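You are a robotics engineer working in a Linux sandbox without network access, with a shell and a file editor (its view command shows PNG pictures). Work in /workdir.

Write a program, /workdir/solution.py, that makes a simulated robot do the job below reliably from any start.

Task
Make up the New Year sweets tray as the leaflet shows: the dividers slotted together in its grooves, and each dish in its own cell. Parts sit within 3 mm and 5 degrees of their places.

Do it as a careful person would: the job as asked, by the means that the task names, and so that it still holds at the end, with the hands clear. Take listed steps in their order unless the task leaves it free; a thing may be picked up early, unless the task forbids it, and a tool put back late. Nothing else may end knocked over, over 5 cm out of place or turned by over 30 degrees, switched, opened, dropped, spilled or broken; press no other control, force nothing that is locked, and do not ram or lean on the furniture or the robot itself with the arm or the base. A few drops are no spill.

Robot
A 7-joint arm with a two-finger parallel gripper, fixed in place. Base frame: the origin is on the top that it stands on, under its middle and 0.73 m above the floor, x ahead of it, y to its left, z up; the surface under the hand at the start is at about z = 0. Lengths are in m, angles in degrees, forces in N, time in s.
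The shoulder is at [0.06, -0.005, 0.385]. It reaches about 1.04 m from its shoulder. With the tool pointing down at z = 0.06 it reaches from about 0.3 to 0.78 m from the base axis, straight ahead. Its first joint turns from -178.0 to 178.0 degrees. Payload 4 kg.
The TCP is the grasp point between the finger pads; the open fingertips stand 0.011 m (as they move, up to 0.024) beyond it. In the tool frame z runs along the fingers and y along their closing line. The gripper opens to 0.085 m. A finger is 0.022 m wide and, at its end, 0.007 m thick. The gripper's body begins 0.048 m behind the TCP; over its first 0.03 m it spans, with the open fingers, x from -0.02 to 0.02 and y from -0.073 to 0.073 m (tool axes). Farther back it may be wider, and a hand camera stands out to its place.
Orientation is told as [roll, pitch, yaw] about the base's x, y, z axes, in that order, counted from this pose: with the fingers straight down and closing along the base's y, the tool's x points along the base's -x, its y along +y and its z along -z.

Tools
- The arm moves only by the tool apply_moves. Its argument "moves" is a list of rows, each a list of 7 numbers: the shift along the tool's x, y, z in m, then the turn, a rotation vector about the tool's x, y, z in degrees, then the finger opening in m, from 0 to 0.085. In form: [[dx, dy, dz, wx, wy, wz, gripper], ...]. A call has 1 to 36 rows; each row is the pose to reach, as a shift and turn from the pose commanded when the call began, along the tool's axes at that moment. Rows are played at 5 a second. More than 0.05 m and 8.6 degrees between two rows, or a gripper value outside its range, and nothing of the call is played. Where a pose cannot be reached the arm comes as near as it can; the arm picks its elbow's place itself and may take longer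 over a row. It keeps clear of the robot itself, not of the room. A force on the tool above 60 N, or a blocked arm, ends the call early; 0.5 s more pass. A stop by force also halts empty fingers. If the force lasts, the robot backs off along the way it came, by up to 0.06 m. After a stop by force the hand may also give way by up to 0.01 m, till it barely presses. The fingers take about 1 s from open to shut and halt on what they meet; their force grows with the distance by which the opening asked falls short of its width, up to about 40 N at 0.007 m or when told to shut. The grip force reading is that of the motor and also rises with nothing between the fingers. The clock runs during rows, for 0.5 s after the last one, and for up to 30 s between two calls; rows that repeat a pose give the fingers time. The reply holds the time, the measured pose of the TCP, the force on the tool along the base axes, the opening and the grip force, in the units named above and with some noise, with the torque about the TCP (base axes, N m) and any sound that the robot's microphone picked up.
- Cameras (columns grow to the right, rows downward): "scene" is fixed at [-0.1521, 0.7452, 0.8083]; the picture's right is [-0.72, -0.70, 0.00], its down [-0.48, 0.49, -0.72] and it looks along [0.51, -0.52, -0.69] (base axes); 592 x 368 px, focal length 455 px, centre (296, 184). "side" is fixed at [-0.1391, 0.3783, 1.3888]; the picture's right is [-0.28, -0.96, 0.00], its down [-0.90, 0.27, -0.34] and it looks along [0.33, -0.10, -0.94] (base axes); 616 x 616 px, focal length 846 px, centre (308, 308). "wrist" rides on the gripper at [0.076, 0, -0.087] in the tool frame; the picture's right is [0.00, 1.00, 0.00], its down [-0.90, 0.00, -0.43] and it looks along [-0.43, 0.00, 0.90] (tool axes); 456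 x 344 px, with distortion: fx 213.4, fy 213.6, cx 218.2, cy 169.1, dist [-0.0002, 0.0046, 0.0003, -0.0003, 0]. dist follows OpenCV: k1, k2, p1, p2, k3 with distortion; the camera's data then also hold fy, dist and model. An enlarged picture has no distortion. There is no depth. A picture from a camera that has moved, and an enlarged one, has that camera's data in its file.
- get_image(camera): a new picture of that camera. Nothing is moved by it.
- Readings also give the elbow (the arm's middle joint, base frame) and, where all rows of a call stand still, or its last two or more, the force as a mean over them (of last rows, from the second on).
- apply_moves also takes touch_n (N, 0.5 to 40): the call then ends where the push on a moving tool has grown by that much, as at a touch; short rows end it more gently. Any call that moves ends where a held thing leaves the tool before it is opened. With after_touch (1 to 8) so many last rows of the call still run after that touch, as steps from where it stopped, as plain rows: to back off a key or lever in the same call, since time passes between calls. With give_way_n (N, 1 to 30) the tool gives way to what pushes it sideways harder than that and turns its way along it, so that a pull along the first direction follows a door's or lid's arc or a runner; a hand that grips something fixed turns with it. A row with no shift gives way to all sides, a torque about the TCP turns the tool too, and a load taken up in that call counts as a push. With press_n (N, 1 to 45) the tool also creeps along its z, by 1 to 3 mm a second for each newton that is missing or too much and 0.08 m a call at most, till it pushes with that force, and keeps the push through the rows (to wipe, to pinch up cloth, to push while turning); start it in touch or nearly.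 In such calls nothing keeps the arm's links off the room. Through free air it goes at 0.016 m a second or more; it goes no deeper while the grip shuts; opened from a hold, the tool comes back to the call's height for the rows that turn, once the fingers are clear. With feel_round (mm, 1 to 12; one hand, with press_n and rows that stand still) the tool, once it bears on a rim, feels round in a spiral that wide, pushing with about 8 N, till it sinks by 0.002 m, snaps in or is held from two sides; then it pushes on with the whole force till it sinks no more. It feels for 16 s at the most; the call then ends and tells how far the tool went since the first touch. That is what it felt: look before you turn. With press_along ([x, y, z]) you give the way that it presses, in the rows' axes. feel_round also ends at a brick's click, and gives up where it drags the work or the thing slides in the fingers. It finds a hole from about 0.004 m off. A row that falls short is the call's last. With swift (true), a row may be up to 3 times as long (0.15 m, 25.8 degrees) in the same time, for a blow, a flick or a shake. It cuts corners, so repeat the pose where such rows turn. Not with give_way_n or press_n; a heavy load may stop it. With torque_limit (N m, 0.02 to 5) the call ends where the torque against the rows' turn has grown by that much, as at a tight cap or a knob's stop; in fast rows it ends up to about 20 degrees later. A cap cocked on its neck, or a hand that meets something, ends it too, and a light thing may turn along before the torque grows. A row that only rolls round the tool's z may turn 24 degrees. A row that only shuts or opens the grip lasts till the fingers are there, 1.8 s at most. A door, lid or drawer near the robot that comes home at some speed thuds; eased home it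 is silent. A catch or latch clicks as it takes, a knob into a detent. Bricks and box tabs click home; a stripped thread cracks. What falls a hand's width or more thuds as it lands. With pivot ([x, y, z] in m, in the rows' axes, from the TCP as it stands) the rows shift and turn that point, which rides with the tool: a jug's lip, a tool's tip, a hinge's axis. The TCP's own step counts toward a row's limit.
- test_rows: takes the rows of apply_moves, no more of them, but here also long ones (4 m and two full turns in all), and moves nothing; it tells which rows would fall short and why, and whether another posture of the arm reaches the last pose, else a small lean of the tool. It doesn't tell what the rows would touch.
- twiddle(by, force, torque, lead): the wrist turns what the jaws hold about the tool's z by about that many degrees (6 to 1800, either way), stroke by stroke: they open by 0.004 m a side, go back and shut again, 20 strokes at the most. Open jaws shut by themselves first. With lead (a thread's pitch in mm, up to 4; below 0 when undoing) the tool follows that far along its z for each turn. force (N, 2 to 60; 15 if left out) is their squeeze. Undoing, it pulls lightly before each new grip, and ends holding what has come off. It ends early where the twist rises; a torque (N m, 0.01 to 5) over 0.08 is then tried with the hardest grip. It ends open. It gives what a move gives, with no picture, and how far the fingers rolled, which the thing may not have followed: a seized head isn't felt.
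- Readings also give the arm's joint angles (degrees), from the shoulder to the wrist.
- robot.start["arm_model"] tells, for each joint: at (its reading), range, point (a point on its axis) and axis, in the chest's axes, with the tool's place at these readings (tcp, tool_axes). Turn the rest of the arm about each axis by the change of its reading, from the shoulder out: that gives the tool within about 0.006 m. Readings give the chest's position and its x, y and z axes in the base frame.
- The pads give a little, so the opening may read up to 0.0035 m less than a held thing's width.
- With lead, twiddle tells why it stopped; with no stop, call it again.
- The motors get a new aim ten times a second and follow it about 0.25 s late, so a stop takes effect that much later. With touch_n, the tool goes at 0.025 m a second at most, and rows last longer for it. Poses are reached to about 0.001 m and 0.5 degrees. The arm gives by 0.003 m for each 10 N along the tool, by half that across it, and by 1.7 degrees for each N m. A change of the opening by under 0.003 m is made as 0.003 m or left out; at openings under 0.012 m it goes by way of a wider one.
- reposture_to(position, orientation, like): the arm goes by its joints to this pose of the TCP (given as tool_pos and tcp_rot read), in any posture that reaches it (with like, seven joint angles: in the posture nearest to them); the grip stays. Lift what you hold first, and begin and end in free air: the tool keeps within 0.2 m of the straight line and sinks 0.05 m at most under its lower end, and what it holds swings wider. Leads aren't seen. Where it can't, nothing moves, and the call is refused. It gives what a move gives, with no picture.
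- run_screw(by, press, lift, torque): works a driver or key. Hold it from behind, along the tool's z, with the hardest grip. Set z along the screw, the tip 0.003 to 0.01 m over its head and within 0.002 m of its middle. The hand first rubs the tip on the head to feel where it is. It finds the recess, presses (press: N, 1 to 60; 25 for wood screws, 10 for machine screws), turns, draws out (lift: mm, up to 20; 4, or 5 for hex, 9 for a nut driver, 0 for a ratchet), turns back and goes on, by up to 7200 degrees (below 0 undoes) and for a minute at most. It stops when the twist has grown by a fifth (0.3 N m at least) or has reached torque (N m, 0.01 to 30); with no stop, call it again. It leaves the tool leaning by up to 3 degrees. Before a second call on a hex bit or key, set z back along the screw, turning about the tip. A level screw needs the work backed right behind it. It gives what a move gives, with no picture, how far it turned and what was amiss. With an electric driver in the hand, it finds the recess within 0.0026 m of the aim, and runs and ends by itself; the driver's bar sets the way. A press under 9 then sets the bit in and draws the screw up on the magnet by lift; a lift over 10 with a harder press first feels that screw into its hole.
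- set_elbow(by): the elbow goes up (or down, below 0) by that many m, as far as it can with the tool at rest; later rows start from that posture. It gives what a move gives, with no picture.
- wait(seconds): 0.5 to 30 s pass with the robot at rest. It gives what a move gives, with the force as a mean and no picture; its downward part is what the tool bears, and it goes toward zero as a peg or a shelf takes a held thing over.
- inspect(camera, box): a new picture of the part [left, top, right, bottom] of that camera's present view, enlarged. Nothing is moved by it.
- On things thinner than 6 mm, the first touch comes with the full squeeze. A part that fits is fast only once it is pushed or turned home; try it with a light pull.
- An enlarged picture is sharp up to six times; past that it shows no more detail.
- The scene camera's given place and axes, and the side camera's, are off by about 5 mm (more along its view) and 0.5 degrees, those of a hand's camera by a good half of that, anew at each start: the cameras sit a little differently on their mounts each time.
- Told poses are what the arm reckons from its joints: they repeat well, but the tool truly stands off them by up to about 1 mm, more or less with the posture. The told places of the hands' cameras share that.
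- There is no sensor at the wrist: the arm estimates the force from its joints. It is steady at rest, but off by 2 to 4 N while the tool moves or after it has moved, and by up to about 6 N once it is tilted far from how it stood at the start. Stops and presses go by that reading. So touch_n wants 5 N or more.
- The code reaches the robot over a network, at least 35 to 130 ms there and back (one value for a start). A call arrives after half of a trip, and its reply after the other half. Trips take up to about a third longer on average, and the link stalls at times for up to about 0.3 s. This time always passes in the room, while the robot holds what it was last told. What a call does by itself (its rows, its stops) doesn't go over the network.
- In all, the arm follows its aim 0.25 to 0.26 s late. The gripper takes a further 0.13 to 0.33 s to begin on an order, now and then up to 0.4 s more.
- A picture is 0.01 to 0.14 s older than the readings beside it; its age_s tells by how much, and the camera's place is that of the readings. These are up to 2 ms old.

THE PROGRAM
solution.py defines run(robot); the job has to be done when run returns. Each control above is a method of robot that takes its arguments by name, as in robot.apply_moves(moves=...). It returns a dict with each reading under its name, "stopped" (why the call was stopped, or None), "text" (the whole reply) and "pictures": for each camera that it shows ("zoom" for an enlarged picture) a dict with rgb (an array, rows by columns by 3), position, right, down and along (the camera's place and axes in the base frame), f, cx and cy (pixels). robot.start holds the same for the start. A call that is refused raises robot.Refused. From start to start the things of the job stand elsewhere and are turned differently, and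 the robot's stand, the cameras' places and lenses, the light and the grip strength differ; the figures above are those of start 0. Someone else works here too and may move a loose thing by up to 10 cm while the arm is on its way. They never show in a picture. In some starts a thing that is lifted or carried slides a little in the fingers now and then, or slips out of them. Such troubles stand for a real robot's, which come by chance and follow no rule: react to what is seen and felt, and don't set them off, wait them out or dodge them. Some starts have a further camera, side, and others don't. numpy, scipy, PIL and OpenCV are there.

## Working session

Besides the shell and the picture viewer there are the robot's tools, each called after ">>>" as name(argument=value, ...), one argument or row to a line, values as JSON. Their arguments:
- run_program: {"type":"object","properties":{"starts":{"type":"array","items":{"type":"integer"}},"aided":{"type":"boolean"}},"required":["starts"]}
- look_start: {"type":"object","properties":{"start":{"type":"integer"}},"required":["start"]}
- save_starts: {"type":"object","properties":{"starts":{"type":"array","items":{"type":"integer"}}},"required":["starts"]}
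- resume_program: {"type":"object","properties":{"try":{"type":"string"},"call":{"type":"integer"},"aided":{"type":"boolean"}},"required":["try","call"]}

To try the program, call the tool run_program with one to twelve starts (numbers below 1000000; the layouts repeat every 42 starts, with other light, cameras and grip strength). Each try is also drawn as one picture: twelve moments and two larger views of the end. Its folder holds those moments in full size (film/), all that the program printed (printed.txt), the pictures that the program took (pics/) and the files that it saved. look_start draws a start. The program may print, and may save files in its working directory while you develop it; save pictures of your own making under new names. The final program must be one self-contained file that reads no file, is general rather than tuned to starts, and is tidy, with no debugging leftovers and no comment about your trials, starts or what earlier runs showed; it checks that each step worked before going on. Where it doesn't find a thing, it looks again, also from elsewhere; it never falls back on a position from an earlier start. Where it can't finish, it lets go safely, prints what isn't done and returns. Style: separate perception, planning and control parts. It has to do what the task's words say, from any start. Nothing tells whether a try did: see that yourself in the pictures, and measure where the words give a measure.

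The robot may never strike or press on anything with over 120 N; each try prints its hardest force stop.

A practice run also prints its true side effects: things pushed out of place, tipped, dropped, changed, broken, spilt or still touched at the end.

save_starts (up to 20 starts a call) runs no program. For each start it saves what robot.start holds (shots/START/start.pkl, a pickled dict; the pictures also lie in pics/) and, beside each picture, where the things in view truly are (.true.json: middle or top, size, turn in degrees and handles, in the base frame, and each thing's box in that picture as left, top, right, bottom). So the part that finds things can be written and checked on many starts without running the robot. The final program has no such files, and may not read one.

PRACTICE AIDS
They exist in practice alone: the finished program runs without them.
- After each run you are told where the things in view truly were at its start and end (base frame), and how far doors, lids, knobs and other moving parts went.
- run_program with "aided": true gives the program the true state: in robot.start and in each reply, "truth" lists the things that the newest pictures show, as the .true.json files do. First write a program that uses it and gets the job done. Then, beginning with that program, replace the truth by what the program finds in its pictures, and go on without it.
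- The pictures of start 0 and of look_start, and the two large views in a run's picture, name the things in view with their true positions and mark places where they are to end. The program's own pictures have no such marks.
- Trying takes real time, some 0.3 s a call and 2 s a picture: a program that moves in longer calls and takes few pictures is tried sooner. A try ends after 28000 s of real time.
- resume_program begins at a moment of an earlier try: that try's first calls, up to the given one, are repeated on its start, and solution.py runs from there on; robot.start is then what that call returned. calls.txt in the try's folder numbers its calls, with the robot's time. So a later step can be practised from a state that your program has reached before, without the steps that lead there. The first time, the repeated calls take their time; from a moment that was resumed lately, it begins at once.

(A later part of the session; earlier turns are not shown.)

```bash
cd /workdir && cat src/p3*.py
```

```text
# ----------------------------------------------------------------------------
# Planning
# ----------------------------------------------------------------------------

APPROACH = 0.035  # the last stretch to a grasp runs along the fingers
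ROBOT_BASE = Body.standing((0.0, 0.07, 0.05), 0, (0.28, 0.38, 0.12))


@dataclass
class Scene:
    """Where everything is believed to be. Dividers go by their number, dishes by their colour."""
    tray: Body = None
    board: Body = None
    leaflet: Body = None
    berths: dict = field(default_factory=dict)  # how each divider stood in its rack
    things: dict = field(default_factory=dict)
    placed: set = field(default_factory=set)  # the parts that were last seen in their places
    arrangement: list = None  # the dishes' colours, in the order of CELLS
    missed: list = field(default_factory=list)  # the grasps that have failed since a part was last moved

    @property
    def racks(self):
        return [block for berth in self.berths.values() for block in rack_under(berth)]

    def dishes(self, without):
        return [thing for name, thing in self.things.items() if name in SWEETS and name not in without]

    def slot(self, number, near_yaw=0.0):
        """The place of a divider in the tray; number 0 is the long one."""
        offset, yaw = ((0, 90), (0.5, 0), (-0.5, 0))[number]
        centre = level(self.tray.to_base((0, offset * CELL_PITCH, 0)), TRAY_RIM - DIVIDER_HEIGHT / 2)
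        return Body.standing(centre, wrapped(self.tray.yaw + yaw, near_yaw, 180),
                             (DIVIDER_LENGTHS[number], DIVIDER_THICKNESS, DIVIDER_HEIGHT))

    def cell(self, colour):
        """The place of a dish in the tray."""
        centre = self.tray.to_base(CELLS[self.arrangement.index(colour)])
        return dish_at(level(centre, TRAY_FLOOR + DISH_HEIGHT / 2)).moved(0, self.tray.axes)

    def offset(self, name):
        """How far a dish's axis is off its place at the worst; for a divider, its ends, across and in height."""
        thing = self.things[name]
        place, axis = (self.cell(name), UP) if name in SWEETS else (self.slot(name, thing.yaw), np.array([1, 0, 0]))
        ends = np.outer((-0.5, 0.5), place.size * axis)
        off = np.maximum(place.to_own(thing.to_base(ends)) - ends, (-np.inf, -np.inf, 0))  # none is under the floor
        return float(np.linalg.norm(off * (1 - 0.7 * axis), axis=1).max())

    def untried(self, pose):
        """Whether a grasp differs from those that have failed."""
        return all(np.linalg.norm(pose.place - missed.place) > 0.012
                   or np.abs(np.diag(pose.axes.T @ missed.axes)).min() < 0.94 for missed in self.missed)

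    def move_tray(self, tray):
        """Takes note of where the tray now stands, with all that is in it."""
        for name in self.placed:
            self.things[name] = self.things[name].carried(self.tray, tray)
        self.tray = tray

    def support(self, places):
        """The height of the ground at these places on the plan."""
        points = np.insert(places, 2, BOARD_TOP / 2, axis=-1)
        in_tray = self.tray.box_distance(points + UP * BOARD_TOP) < 0
        return np.select([in_tray, self.board.box_distance(points) < 0], [TRAY_FLOOR, BOARD_TOP], 0.0)

    def workspace(self):
        """Where on the plan a loose thing may be."""
        points = Plan.points(BOARD_TOP / 2)
        behind = np.abs(self.leaflet.to_own(points)[..., 1]) < LEAFLET_SIZE[1] / 2 + 0.02
        behind &= self.leaflet.to_own(points)[..., 2] < 0
        return (self.board.box_distance(points) < 0.14) & (ROBOT_BASE.box_distance(points) > 0) & ~behind

    def bare_board(self):
        """Where on the plan the board is clear of the tray and the known racks."""
        points = Plan.points(BOARD_TOP + RACK_HEIGHT)
        room = np.min([body.box_distance(points) for body in (self.tray, *self.berths.values())], axis=0)
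        return (self.board.box_distance(Plan.points(BOARD_TOP / 2)) < 0) & (room > 0.015)

    def fixtures(self):
        """Boxes for all that stays put."""
        def part(body, offset, size, top):
            return Body.standing(level(body.to_base((*offset, 0)), top / 2), body.yaw, (*size, top))

        edge = (TRAY_SIZE - TRAY_WALL) / 2
        boxes = [ROBOT_BASE, self.leaflet, self.board, *self.racks, part(self.tray, (0, 0), TRAY_SIZE, TRAY_FLOOR),
                 part(self.board, (BOARD_SIZE[0] / 2 - 0.004, 0), (0.01, BOARD_SIZE[1]), BOARD_LIP)]
        for side in (-1, 1):
            boxes.append(part(self.tray, (side * edge[0], 0), (TRAY_WALL, TRAY_SIZE[1]), TRAY_RIM))
            boxes.append(part(self.tray, (0, side * edge[1]), (TRAY_SIZE[0], TRAY_WALL), TRAY_RIM))
        return boxes

    def distances(self, points, without=None):
        """How far each point is from the table and from all but one thing; exact up to 0.1 m."""
        middle = points.reshape(-1, 3).mean(axis=0)
        spread = np.linalg.norm(points - middle, axis=-1).max()
        measures = [box.box_distance for box in self.fixtures()]
        measures += [thing.cylinder_distance if name in SWEETS else thing.box_distance
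                     for name, thing in self.things.items() if name != without]
        return np.min([points[..., 2]] + [measure(points) for measure in measures
                                          if measure(middle) < spread + 0.1], axis=0)

    def clearances(self, poses, opening, width, without=None):
        """The least gap between the hand and anything else, for each pose, while the fingers shut to this width."""
        openings = np.linspace(opening, width, int(np.ceil((opening - width) / 0.015)) + 1)
        points, radii = map(np.concatenate, zip(*map(hand_spheres, openings)))
        return (self.distances(np.array([pose.to_base(points) for pose in poses]), without) - radii).min(axis=1)


@lru_cache
def hand_spheres(opening):
    """Points on the gripper, closest together at the front of its parts, and spheres for its camera and the wrist."""
    shares = np.array([*itertools.product([0], np.linspace(0, 1, 4), np.linspace(0, 1, 6)),
                       *itertools.product((0.1, 0.25, 0.4, 0.6, 0.8, 1), (0, 1), (0, 0.5, 1))])
    points = [ndimage.map_coordinates(part[..., k], shares.T, order=1)
              for part in hand_parts(opening) for k in range(3)]
    points = np.array(points).reshape(-1, 3, len(shares)).transpose(0, 2, 1).reshape(-1, 3)
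    spheres = [(*(CAMERA_PLACE - (0, 0, 0.008)), 0.034)] + [(0, 0, z, 0.05) for z in np.arange(-0.11, -0.35, -0.04)]
    spheres = np.vstack([np.insert(points, 3, 0, axis=1), spheres])
    return spheres[:, :3], spheres[:, 3]


def upper_arm(pose):
    """The way from the shoulder to the elbow, with the elbow as high as it goes."""
    distance, direction = np.linalg.norm(pose.reach), unit(pose.reach)
    along = min((UPPER_ARM ** 2 - FOREARM ** 2 + distance ** 2) / (2 * distance), UPPER_ARM)
    return along * direction + np.sqrt(UPPER_ARM ** 2 - along ** 2) * unit(UP - direction[2] * direction)


def within_reach(pose):
    """Whether the arm takes this pose with its elbow up, its wrist not bent back, and some room left in its joints."""
    if not NEAREST_WRIST <= np.linalg.norm(pose.reach) <= FARTHEST_WRIST or abs(pose.twist) > 160:
        return False
    forearm = unit(pose.reach - upper_arm(pose))
    side = unit(np.cross(UP, pose.reach))
    inward, aside = pose.axes[:, 2] @ np.cross(side, forearm), pose.axes[:, 2] @ side
    bend = angle_between(forearm, pose.axes[:, 2])
    last_joint = pose.twist + np.degrees(np.arctan2(aside, inward))
    return bend < 110 and inward > -0.17 and (bend < 25 or abs(last_joint) < 165)


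def leaned_into_reach(pose, pivot=None):
    """The pose, leaned about a point toward or away from the robot as far as the arm's reach asks for."""
    pivot = pose.place if pivot is None else pivot
    for _ in range(30):
        distance = np.linalg.norm(pose.reach)
        way = int(distance > FARTHEST_WRIST - 0.001) - int(distance < NEAREST_WRIST + 0.001)
        if not way:
            break
        leaned = Pose(pose.place, pose.yaw, pose.lean + 2 * way * unit(np.cross(pivot - SHOULDER, UP)))
        pose = leaned.at(pivot - leaned.axes @ pose.to_own(pivot))
    return pose


def viewpoint(target, distance, twist=0.0):
    """A pose that points at the target from above, with the TCP at this distance."""
    return leaned_into_reach(Pose(target + UP * distance, bearing(target - SHOULDER) + MID_TWIST + twist), target)


def opposite_viewpoints(scene, target, distance):
    """Two poses that put the camera on opposite sides of the target, slantwise to the tray's grid."""
    twist = wrapped(scene.tray.yaw + 45 - bearing(target - SHOULDER) - MID_TWIST, 90, 90)
    return [viewpoint(target, distance, twist), viewpoint(target, distance, twist - 180)]


def route(scene, start, end, cargo=()):
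    """Poses that lead from start to end over everything; cargo holds a held thing's corners in the tool frame."""
    points, radii = hand_spheres(0.07)
    points, radii = np.vstack([points, *cargo]), np.append(radii, np.zeros(len(cargo)))
    top = max([TRAY_RIM] + [thing.centre[2] + DISH_RADIUS for thing in scene.things.values()])
    stand = scene.leaflet and Body(scene.leaflet.to_base(-0.15 * UP), scene.leaflet.axes, LEAFLET_SIZE + 0.3 * UP)
    count = int(max(gap(start.place, end.place) / 0.08, start.swing_to(end) / 30)) + 1
    poses = []
    for share in np.linspace(0, 1, count + 1):
        pose = start.toward(end, share)
        pose = pose.at_height(max(pose.place[2], top + 0.012 - np.min(points @ pose.axes[2] - radii)))
        while stand and np.min(stand.box_distance(pose.to_base(points)) - radii) < 0.016:
            pose = pose.shifted(0.01 * stand.up)
        poses.append(leaned_into_reach(pose))
    return poses + [end]


def divider_grasp(scene, number):
    """The grasp on a standing divider by its faces, and the finger opening for it; None where there is no room.

    A short one is taken off its middle, so that the fingers miss the long one at the crossing.
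    """
    divider, options = scene.things[number], []
    target = scene.slot(number)
    for half_turns, opening in itertools.product((0, 1), (0.03, 0.018)):
        pose = Pose.from_axes(divider.centre, turn(UP * (divider.yaw + 180 * half_turns)) @ TOOL_DOWN)
        pose = pose.shifted((0.017 if number else 0.0) * pose.axes[:, 0] + UP * (DIVIDER_HEIGHT / 2 + 0.006))
        room = scene.clearances([pose], opening, DIVIDER_THICKNESS, number)[0]
        if within_reach(pose) and room > 0 and scene.untried(pose):
            cost = abs(pose.twist) / 200 + abs(wrapped(pose.yaw - target.yaw, period=180)) / 400
            options.append((cost - min(room, 0.006) * 200 - opening, pose, opening))
    return min(options, key=lambda option: option[0])[1:] if options else None


def finger_places(divider, slants):
    """Ways to put the fingers on a divider, best first: how far along it, at what slant, and which way round."""
    stations = sorted(np.linspace(-1, 1, 13) * (divider.size[0] / 2 - 0.007), key=abs)
    return [(station, turn(UP * 180 * half_turns) @ turn((0, slant, 0)) @ TOOL_DOWN)
            for slant, station, half_turns in itertools.product(slants, stations, (0, 1))]


def righted(divider):
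    """The stances that the closing fingers can bring a divider to, each with how far a finger sweeps it along.

    One that lies is scooped up: the lower finger carries its top edge along till it is square to the fingers.
    One that leans is tipped upright about its foot.
    """
    roll, side = abs(divider.roll), np.sign(divider.roll)
    if roll < 55:
        yield divider, 0.0
    if 5 < roll < 45:
        yield divider.rolled(-side * roll, -DIVIDER_HEIGHT / 2), DIVIDER_HEIGHT * np.sin(np.radians(roll))
    for lean in (50, 55, 45, 35):
        if 0 < roll - lean <= 45:
            held = divider.rolled(side * (lean - roll), DIVIDER_HEIGHT / 2)
            sweep = (divider.centre[2] - held.centre[2] + 0.002) * 2 / np.sin(np.radians(lean))
            yield held.moved(sweep * side * held.axes[:, 1]), sweep


def face_grasps(divider):
    """Grasps on the faces of a divider in any pose, best first, as (pose, opening, the divider once it is held)."""
    for held, sweep in righted(divider):
        for (station, axes), spare in itertools.product(finger_places(divider, (0, 15, -15)), (0.014, 0.007)):
            opening = round(2 * sweep + DIVIDER_THICKNESS + spare, 3)
            tips = held.to_base((station, 0, DIVIDER_HEIGHT / 2 - 0.016))
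            pose = Pose.from_axes(tips, held.axes @ axes).backed(fingertip(opening))
            yield pose, opening, held.moved((fingertip(DIVIDER_THICKNESS) - fingertip(opening)) * pose.axes[:, 2])


def edge_grasps(divider):
    """Grasps on the long edges of a divider, with the fingertips level with the lower edge, as face_grasps gives.

    Where the fingers stand a little askew to it they set it square; from above, they stand a sloping one on edge.
    """
    side = np.sign(divider.roll)
    slope = divider.roll - 90 * side
    for askew in (0, 9, -9, -slope) if abs(slope) > 18 else (0, 9, -9):
        frame, depth = divider.rolled(askew - 90 * side), DIVIDER_HEIGHT / 2 * abs(np.sin(np.radians(askew)))
        held = divider.rolled(askew)
        if abs(askew) > 18:
            held = held.rolled(90 * np.sign(slope)).moved((DIVIDER_HEIGHT / 2 - depth) * frame.up)
        for (station, axes), spare in itertools.product(finger_places(divider, (0, 10, -10)), (0.012, 0.007)):
            opening = DIVIDER_HEIGHT + spare
            pose = Pose.from_axes(frame.to_base((station, 0, -depth)), frame.axes @ axes).backed(fingertip(opening))
            if pose.tilt < 45:
                yield pose, opening, held


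def breadth(body, pose):
    """How wide a box is between the fingers."""
    return float(np.ptp(pose.to_own(body.corners())[:, 1]))


def first_sound(scene, number, grasps):
    """The first of these grasps on a divider that is in reach with room to spare; else the first with any room.

    After each miss it asks for more room beside the fingers.
    """
    tight, wary = None, 0.004 * len(scene.missed)
    for pose, opening, held in grasps:
        if not (opening <= FULL_OPENING and abs(pose.twist) < 135 and scene.untried(pose) and within_reach(pose)):
            continue
        room = scene.clearances([pose], opening, opening, number)[0]
        if room > (0.002 if tight else 0.0) and within_reach(pose.backed(APPROACH)):
            way_in = [pose.backed(distance) for distance in (0.0015, 0.012, APPROACH)]
            room = min(room, scene.clearances(way_in, opening + wary, breadth(held, pose), number).min())
            if room > 0.002:
                return pose, opening, held
            tight = tight or (room > 0 and (pose, opening, held))
    return tight or None


def ledge_for(scene, number, held, holding):
    """The pose that lays a held divider across the tray, flat or sloping, best so that a finger gets under it."""
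    sides, anyhow = (0,) if number == 0 else (CELL_PITCH / 2, -CELL_PITCH / 2), None
    width = breadth(held, holding)
    for roll, along, across, side, half_turns in itertools.product(
            (90, -90, 50, -50, 130, -130), (0, 0.02, -0.02), (0, -0.06, 0.06), sides, (0, 1)):
        centre = level(scene.tray.to_base((side + along, across, 0)), TRAY_RIM + DIVIDER_THICKNESS / 2)
        lying = Body.standing(centre, scene.tray.yaw + 180 * half_turns, held.size).rolled(90 * np.sign(roll))
        pose = tool_for(held, holding, lying.rolled(roll - lying.roll, np.sign(abs(roll) - 90) * DIVIDER_HEIGHT / 2),
                        twist=0.0)
        if (pose.tilt < 55 and within_reach(pose)
                and scene.clearances([pose.backed(0.004)], width + 0.01, width)[0] > 0):
            if first_sound(scene, number, itertools.islice(face_grasps(lying), 20)):
                return pose
            anyhow = anyhow or pose
    return anyhow


def skin_of(divider):
    return divider.to_base(np.array(list(itertools.product(np.linspace(-1, 1, 41), (-1, 1), np.linspace(-1, 1, 7))))
                           * divider.size / 2)


def pushing_pose(scene, number, stroke):
    """Where the shut fingers go down behind a divider to push it with this stroke; None where there is no room."""
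    divider = scene.things[number]
    frame = Body.standing(divider.centre, bearing(stroke), divider.size)
    skin = frame.to_own(skin_of(divider))
    for aside, share, yaw in itertools.product((0, -0.006, 0.006, -0.012, 0.012), (0.3, 0.6), (0, 180, 90, 270)):
        ahead = skin[np.abs(skin[:, 1] - aside) < 0.008]
        if not len(ahead):
            continue
        rear = ahead[ahead[:, 0] < ahead[:, 0].min() + 0.006]
        tips = frame.to_base((rear[:, 0].min() - 0.018, aside, min(rear[:, 2].min() + share * np.ptp(rear[:, 2]),
                                                                  rear[:, 2].max() - 0.003)))
        pose = Pose.from_axes(tips, turn(UP * (frame.yaw + yaw)) @ TOOL_DOWN).backed(fingertip(0))
        pose = leaned_into_reach(leaned_into_reach(pose.shifted(stroke), tips + stroke).shifted(-stroke), tips)
        pose = pose.shifted(UP * (tips[2] - pose.to_base(hand_spheres(0.0)[0])[:, 2].min()))
        path = [pose.shifted(part * stroke) for part in np.linspace(0, 1, 6)] + [pose.backed(0.02)]
        if (abs(pose.twist) < 135 and scene.untried(pose) and all(map(within_reach, path))
                and scene.clearances(path, 0.0, 0.0, number).min() > 0.001):
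            return pose
    return None


def push_for(scene, number):
    """A push that brings a divider to where it can be taken, or else any push, as (pose, stroke)."""
    divider, anyhow = scene.things[number], None
    skin = skin_of(divider)
    snug = min(scene.distances(skin, without=number).min(), 0) - 0.002
    for distance, angle in itertools.product((0.02, 0.04, 0.06, 0.08), (90, -90, 0, 180)):
        shift = distance * heading(divider.yaw + angle)
        if scene.distances(skin + np.linspace(0, 1, 9)[:, None, None] * shift, without=number).min() < snug:
            continue
        stroke = shift + 0.007 * unit(shift)
        if pose := pushing_pose(scene, number, stroke):
            pushed = divider.moved(0.8 * shift)
            if first_sound(scene, number, itertools.chain(edge_grasps(pushed), face_grasps(pushed))):
                return pose, stroke
            anyhow = pose, stroke
    return anyhow


def tool_for(held, holding, goal, twist=None):
    """The pose that brings a held thing to its goal, when the tool now stands at holding."""
    axes = goal.axes @ held.axes.T @ holding.axes
    return Pose.from_axes(goal.centre - axes @ holding.to_own(held.centre), axes,
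                          holding.twist if twist is None else twist)


def misfit(divider, slot):
    """How far the worse end of a divider lies off its slot, seen from above."""
    feet = np.array([[-1, 0, -1], [1, 0, -1]]) * divider.size / 2
    return float(np.abs(slot.to_own(divider.to_base(feet)) - feet)[:, :2].max())


@dataclass
class Hold:
    """How the fingers sit on a dish, in its own frame: where their tips end, the tool's axes, and the width held."""
    tips: np.ndarray
    axes: np.ndarray
    width: float


@dataclass
class Grasp:
    """A pose of the tool with the fingers open round a dish."""
    pose: Pose
    opening: float
    width: float
    cost: float


def hold_across(slant, depth):
    """The hold across a dish with the fingers at this slant to its axis; depth runs from 1 (full) to 0 (the tips)."""
    axes = turn((0, slant, 0)) @ TOOL_DOWN
    share, end = np.clip((abs(slant) - 15) / 75, 0, 1), np.sign(np.round(-1.7 * axes[2, 2]))
    full = UP * 0.014 * (1 - share) + (0.008 + 0.002 * share) * axes[:, 2]
    least = UP * (0.0025 + 0.0135 * end) + (0.002 if end else -0.004) * axes[:, 2]
    return Hold(least + depth * (full - least), axes, 2 * DISH_RADIUS)


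def hold_by_ends(side, depth):
    """The hold on a dish by its foot and its lip."""
    axes = turn((90 * side, 0, 0)) @ TOOL_DOWN
    return Hold((0.024 * depth - 0.016) * axes[:, 2], axes, DISH_HEIGHT)


def dish_grasps(scene, colour, dish, hold, most_tilt):
    """The cheapest sound grasps on a dish with this hold. The fingers stand less wide where there is little room."""
    frame = turn(UP * bearing(dish.up)) @ turn((0, dish.tilt, 0)) if 1 < dish.tilt < 179 else dish.axes
    poses = []
    for roll in range(0, 360, 15):
        rolled = turn(dish.up * roll) @ frame
        axes = rolled @ hold.axes
        if angle_between(axes[:, 2], -UP) <= most_tilt and abs(axes[2, 1]) < 0.4:
            pose = Pose.from_axes(dish.centre + rolled @ hold.tips, axes).backed(fingertip(hold.width))
            if scene.untried(pose) and all(map(within_reach, (pose, pose.backed(APPROACH), pose.shifted(UP * 0.05)))):
                poses.append(pose)
    for opening in (hold.width + 0.014, hold.width + 0.004) if poses else ():
        rooms = scene.clearances(poses, opening, hold.width, colour)
        grasps = [Grasp(pose, opening, hold.width, pose.tilt / 10 + (pose.tilt / 45) ** 2 + (pose.twist / 150) ** 4
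                        + 2 * abs(pose.axes[2, 1]) + 2 * max(1 - room / 0.008, 0) - 200 * (opening - hold.width))
                  for pose, room in zip(poses, rooms) if room > 0]
        if grasps:
            return sorted(grasps, key=lambda grasp: grasp.cost)[:2]
    return []


def free_places(scene, colour):
    """A few places on the board, apart from each other, with the most room and the easiest reach."""
    points = Plan.points(BOARD_TOP + RACK_HEIGHT)[::3, ::3].reshape(-1, 3)
    points = points[np.all(np.abs(scene.board.to_own(points)[:, :2]) < BOARD_SIZE / 2 - 0.045, axis=1)]
    others = [scene.tray, *scene.racks, *(thing for name, thing in scene.things.items() if name != colour)]
    room = np.min([other.box_distance(points) for other in others], axis=0)
    radius = np.linalg.norm((points - SHOULDER)[:, :2], axis=1)
    way = np.linalg.norm(points - scene.things[colour].centre, axis=1)
    order = np.argsort(0.2 * np.abs(radius - 0.43) + 0.05 * way - np.minimum(room, 0.09))
    places = []
    for point in points[order][room[order] > 0.045]:
        if len(places) < 3 and all(gap(point, place) > 0.08 for place in places):
            places.append(point)
    return places


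def dish_stages(scene, colour):
    """Where a dish may go next, best first, as (goals, the holds to try at each depth, the tool's greatest tilt).

    It goes straight into its cell if it can. Else it is put on the board, as near to upright as the hand can turn it.
    """
    dish, places = scene.things[colour], free_places(scene, colour)
    straight = [partial(hold_across, slant) for slant in (0, -5, 5, -10, 10)]
    slanted = straight + [partial(hold_across, sign * slant)
                          for slant in (*range(15, 180, 10), 90, 180) for sign in (-1, 1)]
    yield [scene.cell(colour)], straight, 12
    yield [dish_at(level(place, BOARD_TOP + DISH_HEIGHT / 2)) for place in places], slanted, 65
    if dish.tilt > 45:
        lying = [dish_at(level(place, BOARD_TOP + DISH_RADIUS), heading(bearing(place - SHOULDER) + side))
                 for place in places for side in (-70, 70)]
        yield lying, slanted + [partial(hold_by_ends, side) for side in (-1, 1)], 65
        yield [dish_at(level(place, BOARD_TOP + DISH_HEIGHT / 2), -UP) for place in places], slanted, 65


def dish_moves(scene, colour):
    """Ways to take a dish toward its cell, best first, as (grasp, release, goal)."""
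    for (goals, holds, most_tilt), depth in itertools.product(dish_stages(scene, colour), (1.0, 0.5, 0.0)):
        moves = []
        for hold in (hold_at(depth) for hold_at in holds):
            grasps = dish_grasps(scene, colour, scene.things[colour], hold, 65)
            moves += [(grasp.cost + release.cost + 0.2 * rank + grasp.pose.swing_to(release.pose) / 720,
                       grasp, release, goal)
                      for rank, goal in enumerate(goals) if grasps
                      for release in dish_grasps(scene, colour, goal, hold, most_tilt) for grasp in grasps]
        for move in sorted(moves, key=lambda move: move[0])[:4]:
            yield move[1:]
```

```bash
cd /workdir && cat src/p4*.py
```

```text
# ----------------------------------------------------------------------------
# Control
# ----------------------------------------------------------------------------

class Setback(Exception):
    """A step didn't work out."""


def require(condition, trouble):
    if not condition:
        raise Setback(trouble)


def call(robot, control, **arguments):
    """Uses one of the robot's controls; a refusal is a setback."""
    try:
        return getattr(robot, control)(**arguments)
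    except robot.Refused as refusal:
        raise Setback(f"the robot refused a step ({refusal})") from refusal


class Arm:
    """Moves the tool through poses of the base frame."""

    MAX_ROWS = 32
    CALL_SWING = 150.0
    ROW_SWING = 7.5

    def __init__(self, robot):
        self.robot = robot
        self.reading = robot.start
        self.opening = min(self.width, FULL_OPENING)
        self.aim = self.pose  # the pose last commanded, as well as it is known

    @property
    def pose(self):
        """The measured pose, with the yaw counted as far round as the wrist's joints stand."""
        place = np.array(self.reading["tool_pos"])
        axes = Rotation.from_euler("xyz", self.reading["tcp_rot"], degrees=True).as_matrix() @ TOOL_DOWN
        joints = self.reading["joint angles"]
        return Pose.from_axes(place, axes, twist=joints[4] + joints[6])

    @property
    def width(self):
        return self.reading["grip_width"]

    def _steps(self, poses, step, swing):
        steps, last = [], self.aim
        for pose in poses:
            count = max(np.linalg.norm(pose.place - last.place) / step, last.swing_to(pose) / swing, 1)
            count = int(np.ceil(count - 1e-6))
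            steps += [last.toward(pose, k / count) for k in range(1, count + 1)]
            last = pose
        return steps

    def _rows(self, steps):
        start, rows, last = self.aim, [], np.zeros(3)
        for pose in steps:
            swing = Rotation.from_matrix(start.axes.T @ pose.axes).as_rotvec(degrees=True)
            last = min(swing, swing - 360 * unit(swing), key=lambda other: np.linalg.norm(other - last))
            rows.append([float(value) for value in (*start.to_own(pose.place), *last, self.opening)])
        return rows

    def move(self, *poses, step=0.04, opening=None, rest=1, **options):
        """Goes through the poses in straight lines, with options of apply_moves. Tells whether it got there."""
        if opening is not None:
            self.opening = float(np.clip(opening, 0.0, FULL_OPENING))
        steps = self._steps(poses, step, self.ROW_SWING)
        while steps:
            batch = list(itertools.takewhile(lambda pose: self.aim.swing_to(pose) <= self.CALL_SWING,
                                             steps[:self.MAX_ROWS]))
            steps = steps[len(batch):]
            rows = self._rows(batch)
            self.reading = call(self.robot, "apply_moves", moves=rows + rows[-1:] * (0 if steps else rest), **options)
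            reached = self.pose
            if (self.reading["stopped"] or np.linalg.norm(reached.place - batch[-1].place) > 0.004
                    or reached.swing_to(batch[-1]) > 2.0):
                self.aim = reached
                return False
            self.aim = batch[-1].toward(reached, 0.3)
        return True

    def grip(self, opening):
        """Sets the fingers' opening where the tool stands, and gives the width that they reach."""
        self.move(self.aim, opening=opening, rest=2)
        return self.width

    def raise_elbow(self):
        """Brings the elbow back up where it has drifted aside."""
        sag = SHOULDER[2] + upper_arm(self.pose)[2] - self.reading["elbow"][2]
        if sag > 0.04:
            self.reading = call(self.robot, "set_elbow", by=float(min(sag, 0.3)))
            self.aim = self.pose

    def unwind(self):
        """Goes back to the start by the joints, where the wrist has bent back or wound itself up."""
        joints, start = self.reading["joint angles"], self.robot.start
        if joints[5] < -20 or max(abs(joints[2]), abs(joints[4])) > 95:
            self.move(self.aim.at_height(start["tool_pos"][2]))
            self.reading = call(self.robot, "reposture_to", position=list(start["tool_pos"]),
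                                orientation=list(start["tcp_rot"]), like=list(start["joint angles"]))
            self.aim = self.pose

    def can_follow(self, *poses):
        rows = self._rows(self._steps(poses, 0.5, 60.0))
        return "every row is in reach" in call(self.robot, "test_rows", moves=rows)["text"]


class Eyes:
    """Takes pictures with the wrist camera, whose place is reckoned from the tool's so that the two always agree."""

    def __init__(self, robot, arm):
        self.robot, self.arm = robot, arm
        self.calibration = Calibration()
        self.first_picture, self.first_pose = robot.start["pictures"]["wrist"], arm.pose

    def look(self, points=None):
        """The present view, enlarged on these points if any are given."""
        pose = self.arm.pose
        camera = camera_of(self.first_picture).carried(self.first_pose, pose)
        lens = View(self.first_picture, camera, self.calibration)
        scale, middle = 1.0, lens.size / 2
        if points is not None:
            pixels = np.clip(lens.project(points), 0, lens.size)
            scale = np.clip(np.max(np.ptp(pixels, axis=0) / lens.size), 0.2, 1.0)
            middle = (pixels.min(axis=0) + pixels.max(axis=0)) / 2
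        corner = np.clip(middle - scale * lens.size / 2, 0, (1 - scale) * lens.size)
        box = [int(value) for value in (*corner, *(corner + scale * lens.size))]
        picture = call(self.robot, "inspect", camera="wrist", box=box)["pictures"]["zoom"]
        return View(picture, camera, self.calibration, (pose, self.arm.width))

    def look_at(self, body, margin):
        return self.look(body.corners(margin))


class Hand:
    """Takes, carries and sets down parts, and keeps track of the one that it holds."""

    def __init__(self, arm, scene):
        self.arm, self.scene = arm, scene
        self.name = None  # of the held part
        self.load = self.grasp = self.width = None

    @property
    def held(self):
        """The part in the fingers, as it stands now."""
        body, pose = self.load
        return body.carried(pose, self.arm.pose)

    @held.setter
    def held(self, body):
        self.load = (body, self.arm.pose)

    def move(self, *poses, **options):
        """Moves as the arm does, and makes sure that the held part is still there."""
        reached = self.arm.move(*poses, **options)
        if self.name is not None and self.arm.width < self.width - 0.003:
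            self.scene.things[self.name], self.name = self.held, None
            raise Setback("it slipped out of the fingers")
        return reached

    def travel(self, pose, opening=None):
        """Goes to a pose over everything, allowing for a held part that hangs askew."""
        cargo = ()
        if self.name is None:
            self.arm.raise_elbow()
        else:
            cargo = self.arm.pose.to_own(self.held.corners(0.1 * self.held.size[0]))
        require(self.move(*route(self.scene, self.arm.aim, pose, cargo), opening=opening), "the way was blocked")

    def take(self, name, grasp, thickness):
        """Goes the last stretch to a grasp, and lifts the part."""
        self.scene.missed.append(grasp)
        require(self.move(grasp, step=0.005, touch_n=10), "the fingers met something on their way to it")
        self.lift(name, thickness)

    def feel_down(self, pose):
        """Goes the last stretch to a pose with the fingertips just over the ground, feeling for that ground."""
        self.scene.missed.append(pose)
        self.move(pose.backed(0.008), step=0.005, touch_n=10)
        if not self.move(pose.backed(-0.003), step=0.002, touch_n=6):
            require(pose.to_own(self.arm.pose.place)[2] > -0.003, "the fingers met something on their way to it")
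            self.move(self.arm.aim.backed(0.002))

    def lift(self, name, thickness):
        """Shuts the fingers on a part and lifts it."""
        opening, self.width = self.arm.opening, self.arm.grip(thickness - 0.01)
        if abs(self.width - thickness) > 0.0035:
            self.arm.grip(opening)
            raise Setback("the fingers didn't get hold of it")
        self.name, self.held, self.grasp = name, self.scene.things.pop(name), self.arm.pose
        self.scene.placed.discard(name)
        self.scene.missed.clear()
        self.move(leaned_into_reach(self.arm.aim.shifted(UP * 0.05)), step=0.015)
        require(self.arm.pose.place[2] > self.grasp.place[2] + 0.03, "it didn't come up")

    def let_go(self, opening):
        """Opens the fingers and draws them back."""
        self.scene.things[self.name], self.name = self.held, None
        self.arm.grip(opening)
        self.arm.move(self.arm.aim.backed(APPROACH), step=0.01)

    def put_back(self):
        """Sets the held part down where it was taken from."""
        self.travel(self.grasp.shifted(UP * 0.05))
        self.move(self.grasp, step=0.004, touch_n=7)
        self.let_go(self.width + 0.008)
```

```bash
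cd /workdir && cat src/p5*.py
```

```text
# ----------------------------------------------------------------------------
# The job
# ----------------------------------------------------------------------------

class Scout:
    """Carries the camera about and keeps the scene up to date."""

    def __init__(self, hand, eyes, fixed_pictures):
        self.hand, self.eyes, self.scene = hand, eyes, hand.scene
        self.fixed_views = [View(picture, camera_of(picture), Calibration()) for picture in fixed_pictures]
        self.surveys = 0

    def view_from(self, pose):
        """The view from this pose, or from wherever the arm gets on the way."""
        try:
            self.hand.travel(pose, opening=FULL_OPENING)
        except Setback:
            self.hand.arm.unwind()
        return self.eyes.look()

    def views_all_round(self, middle, distance):
        twists = (130, 45, -45, -130)[::1 if self.hand.arm.pose.twist > 0 else -1]
        return [self.view_from(viewpoint(middle, distance, twist)) for twist in twists]

    def tray_guesses(self):
        yield from (spot_tray(view) for view in self.fixed_views)
        for angle in (30, 60, 0, -30):
            yield spot_tray(self.view_from(viewpoint(0.45 * heading(angle), 0.3)))

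    def find_tray(self):
        """Finds the tray and, by views of it from all sides and two heights, how the wrist camera sits and sees."""
        calibration = self.eyes.calibration
        for tray in filter(None, self.tray_guesses()):
            views = self.views_all_round(tray.centre, 0.19)
            balance_colours(views, tray, calibration)
            if tray := calibrate(views, spot_tray(views[0]) or tray, calibration):
                self.scene.move_tray(tray)
                for across in (0.06, -0.06):
                    views += self.views_round(tray.to_base((0, across, 0)), 0.085)
                return self.scene.move_tray(calibrate(views, tray, calibration) or tray)
        raise Setback("the tray wasn't found")

    def study_leaflet(self):
        """Finds the leaflet behind the tray and reads which dish goes where."""
        scene = self.scene
        for across in (-0.1, -0.2, 0.0, -0.3, 0.1):
            place = level(scene.tray.to_base((0.085, across, 0)), 0.22)
            pose = Pose(place, scene.tray.yaw, -25 * scene.tray.axes[:, 1])
            leaflet = find_leaflet(self.view_from(Pose.from_axes(pose.place, pose.axes, 30)))
            if leaflet:
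                close = self.eyes.look(leaflet.to_base(PANEL_PLACE + circle(0.09, 0)))
                scene.leaflet = find_leaflet(close) or leaflet
                scene.arrangement = read_leaflet(close, scene.leaflet)
                if scene.arrangement:
                    return
        raise Setback("the leaflet couldn't be read")

    def survey(self):
        """Looks over the whole board, each time from another side, for the parts that aren't in their places."""
        scene, views = self.scene, []
        outward, swing = ((0.05, 0), (0.0, 70), (0.1, -70))[self.surveys % 3]
        self.surveys += 1
        for across in (0.42, 0.2, -0.05, -0.3):
            pose = viewpoint(level(scene.tray.to_base((outward, across, 0)), BOARD_TOP), 0.25)
            views.append(self.view_from(Pose(pose.place, scene.tray.yaw - 180 + swing, pose.lean)))
        scene.board = scene.board or find_board(views, scene.tray)
        require(scene.board, "the board wasn't found")
        for number in range(len(scene.berths), len(DIVIDER_LENGTHS)):
            divider = spot_divider(views, DIVIDER_LENGTHS[number], scene.bare_board())
            if not divider:
                break
            scene.berths[number] = scene.things[number] = divider
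        allowed = dict.fromkeys(set(SWEETS) - scene.placed, scene.workspace())
        scene.things.update(spot_dishes(views, allowed, scene.support, scene.dishes(without=allowed), roughly=True))

    def views_round(self, middle, distance):
        """Goes to two viewpoints on opposite sides of a point, and gives the whole view from each."""
        for pose in sorted(opposite_viewpoints(self.scene, middle, distance), key=self.hand.arm.pose.swing_to):
            yield self.view_from(pose)

    def locate(self, *names):
        """Measures parts afresh from two sides, and with them the tray. Gives the names of those that it saw."""
        scene = self.scene
        middle = np.mean([scene.things[name].centre for name in names], axis=0)
        wide, close = [], {name: [] for name in names}
        for view in self.views_round(middle, 0.08 + 0.6 * max(scene.things[name].size[0] for name in names)):
            wide.append(view)
            for name in names:
                close[name].append(self.eyes.look_at(scene.things[name], 0.012))
        if gap(middle, scene.tray.centre) < 0.12:
            self.follow_tray(wide)
        found = {}
        for name in names:
            thing = scene.things[name]
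            if name in SWEETS:
                found.update(spot_dishes(close[name], {name: Plan.near(thing.centre, 0.03)}, scene.support,
                                         scene.dishes(without=[name])))
            elif divider := fit_divider(close[name], thing):
                found[name] = divider
        scene.things.update(found)
        return list(found)

    def search_divider(self, number):
        """Looks from all sides for a divider that has fallen, first where it was last seen."""
        scene = self.scene
        last = scene.things.pop(number, scene.berths[number])
        for point in (last.centre, *scene.tray.to_base([(0.05, across, 0) for across in (0, -0.22, 0.22)])):
            middle = level(point, TRAY_FLOOR)
            views = self.views_all_round(middle, 0.165)
            if gap(middle, scene.tray.centre) < 0.12:
                self.follow_tray(views)
            known = scene.fixtures() + [thing for name, thing in scene.things.items() if name not in SWEETS]
            if divider := spot_fallen_divider(views, DIVIDER_LENGTHS[number], middle, known):
                corners = divider.corners()
                sunk = scene.support(corners[:, :2]).min() - corners[:, 2].min()
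                scene.things[number] = divider.moved(UP * max(sunk, 0))
                return

    def find(self, name, disturbed):
        """Measures a part where it was last seen, or else searches for it. Tells whether it was found.

        A divider that may have been disturbed is searched for at once, since from two sides alone
        the edge of a lying one can look like the top of a standing one.
        """
        scene = self.scene

        def measured():
            return (name in scene.things and (name in SWEETS or abs(scene.things[name].roll) < 5)
                    and bool(self.locate(name)))

        if not (disturbed and name in scene.berths) and measured():
            return True
        if name in scene.berths:
            self.search_divider(name)
            return measured() or name in scene.things
        scene.things.pop(name, None)
        self.survey()
        return measured()

    def follow_tray(self, views=None):
        """Measures the tray afresh, which stands loose on the board."""
        views = views or list(self.views_round(self.scene.tray.centre, 0.19))
        for spans in ((0.004, 0.002), (0.015, 0.008, 0.004, 0.002)):
            tray, share = fit_tray(views, self.scene.tray, spans)
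            if share > 0.6:
                return self.scene.move_tray(tray)
        return self.find_tray()


def measure_held_divider(hand, eyes):
    """Finds the line on which the pads hold a divider, while the pale board is behind it. Tells whether it could."""
    held, view = hand.held, eyes.look(hand.arm.pose.to_base([(0.02, 0, 0.006), (0.09, 0, 0.006)]))
    seen, share = fit_body([view], held, divider_contours, (0, 0.002, 0, 0, 0, 1), (0.003, 0.001), held.axes)
    if share > 0.4:
        hand.held = seen
    return share > 0.4


class DividerFitter:
    """Takes a divider from its rack and slides it into its grooves."""

    NUDGES = ((0, 0, 0), (0, 0.0007, 0), (0, -0.0007, 0), (0.0009, 0, 0), (-0.0009, 0, 0))  # after each miss

    def __init__(self, hand, eyes, scout):
        self.hand, self.eyes, self.scout = hand, eyes, scout
        self.arm, self.scene = hand.arm, hand.scene
        self.nudges = [itertools.cycle(self.NUDGES) for _ in DIVIDER_LENGTHS]
        self.taken = set()

    def can_take(self, number):
        return self.scene.things[number].tilt < 2 and divider_grasp(self.scene, number) is not None

    def move(self, number):
        self.pick(number)
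        require(measure_held_divider(self.hand, self.eyes), "it can't be made out in the fingers")
        slot = self.sight_slot(number)
        if self.insert(slot.moved(slot.axes @ next(self.nudges[number]))):
            self.hand.let_go(0.016)
        else:
            self.hand.put_back()
            self.scout.follow_tray()

    def pick(self, number):
        scene, divider = self.scene, self.scene.things[number]
        grasp, opening = divider_grasp(scene, number)
        self.hand.travel(grasp.backed(APPROACH), opening=opening)
        seen, share = fit_body([self.eyes.look()], divider, divider_contours, (0, 0.003, 0, 0, 0, 2),
                               (0.004, 0.002), divider.axes)
        require(share > 0.5, "it isn't where it was")
        scene.things[number] = seen
        if number not in self.taken:
            scene.berths[number] = seen
            self.taken.add(number)
        self.hand.take(number, grasp.shifted(seen.centre - divider.centre), DIVIDER_THICKNESS)

    def sight_slot(self, number):
        """Carries the divider over its slot, and finds that slot's line in the same view as the divider's."""
        hand, scene = self.hand, self.scene
        slot = scene.slot(number, hand.held.yaw)
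        hand.travel(tool_for(hand.held, self.arm.pose, slot).at_height(0.16))
        tray, share = fit_body([self.eyes.look()], scene.tray, tray_contours, (0, 0.002, 0, 0, 0, 0.5),
                               (0.003, 0.002), slot.axes)
        if share < 0.5:
            hand.put_back()
            self.scout.follow_tray()
            raise Setback("the tray isn't where it was")
        return slot.carried(scene.tray, tray)

    def insert(self, slot):
        """Lines the divider up just over the rim and lowers it. Tells whether it went well into the grooves."""
        hand, arm = self.hand, self.arm
        for _ in range(4):
            hand.move(tool_for(hand.held, arm.pose, slot).shifted(UP * 0.046), step=0.015)
            hand.move(tool_for(hand.held, arm.pose, slot).shifted(UP * 0.033), step=0.005, touch_n=7)
            if misfit(hand.held, slot) < 0.0005:
                break
        height = tool_for(hand.held, arm.pose, slot).place[2]
        hand.move(arm.aim.at_height(height - 0.002), step=0.003, touch_n=7)
        if 0.001 < arm.pose.place[2] - height < 0.012:
            hand.move(arm.aim.at_height(height - 0.003), step=0.002, touch_n=12)
        return arm.pose.place[2] - height < 0.012


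class DividerRescuer:
    """Gets a fallen divider a step back toward its rack.

    It is stood in the rack if its faces can be grasped. Else it is taken by its edges and laid across the tray,
    where they can. Where there is no room for that either, it is first pushed into the open.
    """

    def __init__(self, hand, eyes):
        self.hand, self.eyes = hand, eyes
        self.arm, self.scene = hand.arm, hand.scene

    def move(self, number):
        divider = self.scene.things[number]
        if grasp := first_sound(self.scene, number, face_grasps(divider)):
            self.stand_in_rack(number, *grasp)
        elif grasp := first_sound(self.scene, number, edge_grasps(divider)):
            self.lay_across_tray(number, *grasp)
        else:
            self.push(number)

    def stand_in_rack(self, number, grasp, opening, held):
        hand, berth = self.hand, self.scene.berths[number]
        hand.travel(grasp.backed(APPROACH), opening=opening)
        self.scene.things[number] = held
        hand.take(number, grasp, DIVIDER_THICKNESS)
        berth = min(berth, berth.moved(0, turn(UP * 180)),
                    key=lambda goal: abs(tool_for(hand.held, self.arm.pose, goal, twist=0.0).twist))
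        hand.travel(tool_for(hand.held, self.arm.pose, berth, twist=0.0).shifted(UP * 0.05))
        measure_held_divider(hand, self.eyes)
        release = tool_for(hand.held, self.arm.pose, berth)
        hand.move(release.shifted(UP * 0.025), step=0.01)
        hand.move(release.shifted(UP * -0.008), step=0.003, touch_n=7)
        hand.let_go(0.016)

    def lay_across_tray(self, number, grasp, opening, held):
        hand, arm = self.hand, self.arm
        hand.travel(grasp.backed(APPROACH), opening=opening)
        hand.feel_down(grasp)
        self.scene.things[number] = held
        hand.lift(number, breadth(held, grasp))
        release = ledge_for(self.scene, number, hand.held, arm.pose)
        require(release, "there is no place to lay it")
        hand.travel(release.shifted(UP * 0.03))
        hand.move(release.shifted(UP * -0.003), step=0.003, touch_n=6)
        hand.let_go(hand.width + 0.01)

    def push(self, number):
        hand, arm, scene = self.hand, self.arm, self.scene
        plan = push_for(scene, number)
        require(plan, "there is no room to take it")
        pose, stroke = plan
        hand.travel(pose.backed(APPROACH), opening=0.0)
        hand.feel_down(pose)
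        hand.move(arm.aim.shifted(stroke), step=0.005, touch_n=10)
        clear = arm.aim.shifted(-0.004 * unit(stroke))
        hand.move(clear, clear.backed(APPROACH), step=0.01)
        scene.things[number] = scene.things[number].moved(stroke)
        scene.missed.clear()


class DishSetter:
    """Takes a dish toward its cell."""

    def __init__(self, hand, eyes, scout):
        self.hand, self.eyes, self.scout = hand, eyes, scout
        self.arm, self.scene = hand.arm, hand.scene

    def move(self, colour):
        grasp, release, goal = self.choose_move(colour)
        self.pick(colour, grasp)
        self.hand.travel(release.pose.shifted(UP * 0.055))
        self.measure_held(colour)
        if self.set_down(release.pose, goal):
            self.hand.let_go(release.opening)
        else:
            self.hand.put_back()
            self.scene.missed.append(release.pose)
            self.scout.follow_tray()

    def choose_move(self, colour):
        for grasp, release, goal in dish_moves(self.scene, colour):
            if self.arm.can_follow(*route(self.scene, self.arm.aim, grasp.pose.backed(APPROACH)), grasp.pose,
                                   *route(self.scene, grasp.pose, release.pose)):
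                return grasp, release, goal
        raise Setback("there is no way to take it")

    def pick(self, colour, grasp):
        dish = self.scene.things[colour]
        self.hand.travel(grasp.pose.backed(APPROACH), opening=grasp.opening)
        seen, share = fit_body([self.eyes.look_at(dish, 0.008)], dish, partial(dish_contours, colour),
                               (0.005, 0.005, 0, 0, 0, 0), (0.004, 0.002, 0.001))
        if share < 0.4:
            del self.scene.things[colour]
            self.scene.missed.append(grasp.pose)
            raise Setback("it isn't where it was")
        self.scene.things[colour] = seen
        self.hand.take(colour, grasp.pose.shifted(seen.centre - dish.centre), grasp.width)

    def measure_held(self, colour):
        """Finds how the dish sits in the fingers."""
        held, pose = self.hand.held, self.arm.pose
        held = held.moved(-pose.to_own(held.centre)[1] * pose.axes[:, 1])
        seen, share = fit_body([self.eyes.look_at(held, 0.012)], held, partial(dish_contours, colour),
                               (0.005, 0.001, 0.005, 0, 8, 0), (0.008, 0.004, 0.002, 0.001), pose.axes)
        self.hand.held = seen if share > 0.6 else held

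    def set_down(self, release, goal):
        """Lowers the dish to its goal. Tells whether it got there without catching on something."""
        hand = self.hand
        planned = hand.held.carried(self.arm.pose, release)
        upright = Body(goal.centre, turn(turn_between(planned.up, goal.up)) @ planned.axes, goal.size)
        release = leaned_into_reach(tool_for(planned, release, upright), goal.centre)
        hand.move(release.shifted(UP * 0.04), step=0.01)
        hand.move(release.shifted(UP * -0.0015), step=0.003, touch_n=7)
        return self.arm.pose.place[2] < release.place[2] + 0.008


class Job:
    """Places the parts one by one, each checked before the next: the long divider, the short ones, the dishes."""

    MOVES, RETRIES, ROUNDS = 8, 6, 3

    def __init__(self, robot):
        self.scene = Scene()
        self.arm = Arm(robot)
        self.hand, eyes = Hand(self.arm, self.scene), Eyes(robot, self.arm)
        pictures = robot.start["pictures"]
        self.scout = Scout(self.hand, eyes, [pictures[name] for name in ("scene", "side") if name in pictures])
        self.fitter, self.setter = (worker(self.hand, eyes, self.scout) for worker in (DividerFitter, DishSetter))
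        self.rescuer = DividerRescuer(self.hand, eyes)
        self.disturbed = False  # whether there was a setback since a part was last found

    def unplaced(self):
        parts = [*range(len(DIVIDER_LENGTHS)), *(self.scene.arrangement or SWEETS)]
        return [name for name in parts if name not in self.scene.placed]

    def work(self):
        for step in (self.scout.find_tray, self.scout.study_leaflet, self.scout.survey):
            self.persist(step)
        for _ in range(self.ROUNDS):
            for name in self.unplaced():
                self.place(name)
            self.persist(self.check_all)
            if not self.unplaced():
                return
        raise Setback("the last check wasn't passed")

    def place(self, name):
        """Works on a part until it is seen in its place."""
        for _ in range(self.MOVES):
            self.persist(partial(self.advance, name))
            if name in self.scene.placed:
                return
        raise Setback(f"{describe(name)} wouldn't go into its place")

    def advance(self, name):
        """Measures a part and, unless it is in its place, moves it toward that place."""
        require(self.scout.find(name, self.disturbed), f"{describe(name)} wasn't found")
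        self.disturbed = False
        if self.scene.offset(name) < TOLERANCE:
            self.scene.placed.add(name)
        elif name in SWEETS:
            self.setter.move(name)
        else:
            (self.fitter if self.fitter.can_take(name) else self.rescuer).move(name)

    def check_all(self):
        """Measures all parts once more, since setting one down may have shifted another."""
        scene = self.scene
        scene.placed = {name for name in self.scout.locate(*scene.placed) if scene.offset(name) < TOLERANCE}

    def persist(self, step):
        """Does a step, and tries it anew after each setback."""
        for _ in range(self.RETRIES - 1):
            try:
                return step()
            except Setback:
                self.recover()
        return step()

    def recover(self):
        """Gets the hand empty and clear, and the arm into its usual posture."""
        self.disturbed = True
        if self.hand.name is not None:
            with suppress(Setback):
                self.hand.put_back()
        if self.hand.name is not None:
            self.hand.let_go(self.hand.width + 0.008)
        self.arm.move(self.arm.aim.backed(APPROACH), step=0.01)
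        self.arm.unwind()


def describe(name):
    if name in SWEETS:
        return f"the {name} dish"
    return ("the long divider", "the left short divider", "the right short divider")[name]


def run(robot):
    job = Job(robot)
    try:
        job.work()
    except Setback as trouble:
        with suppress(Setback):
            job.recover()
        print(f"Stopped: {trouble}. Not done: {', '.join(map(describe, job.unplaced())) or 'the last check'}.")
    else:
        print("The dividers and the dishes are in their places.")
```

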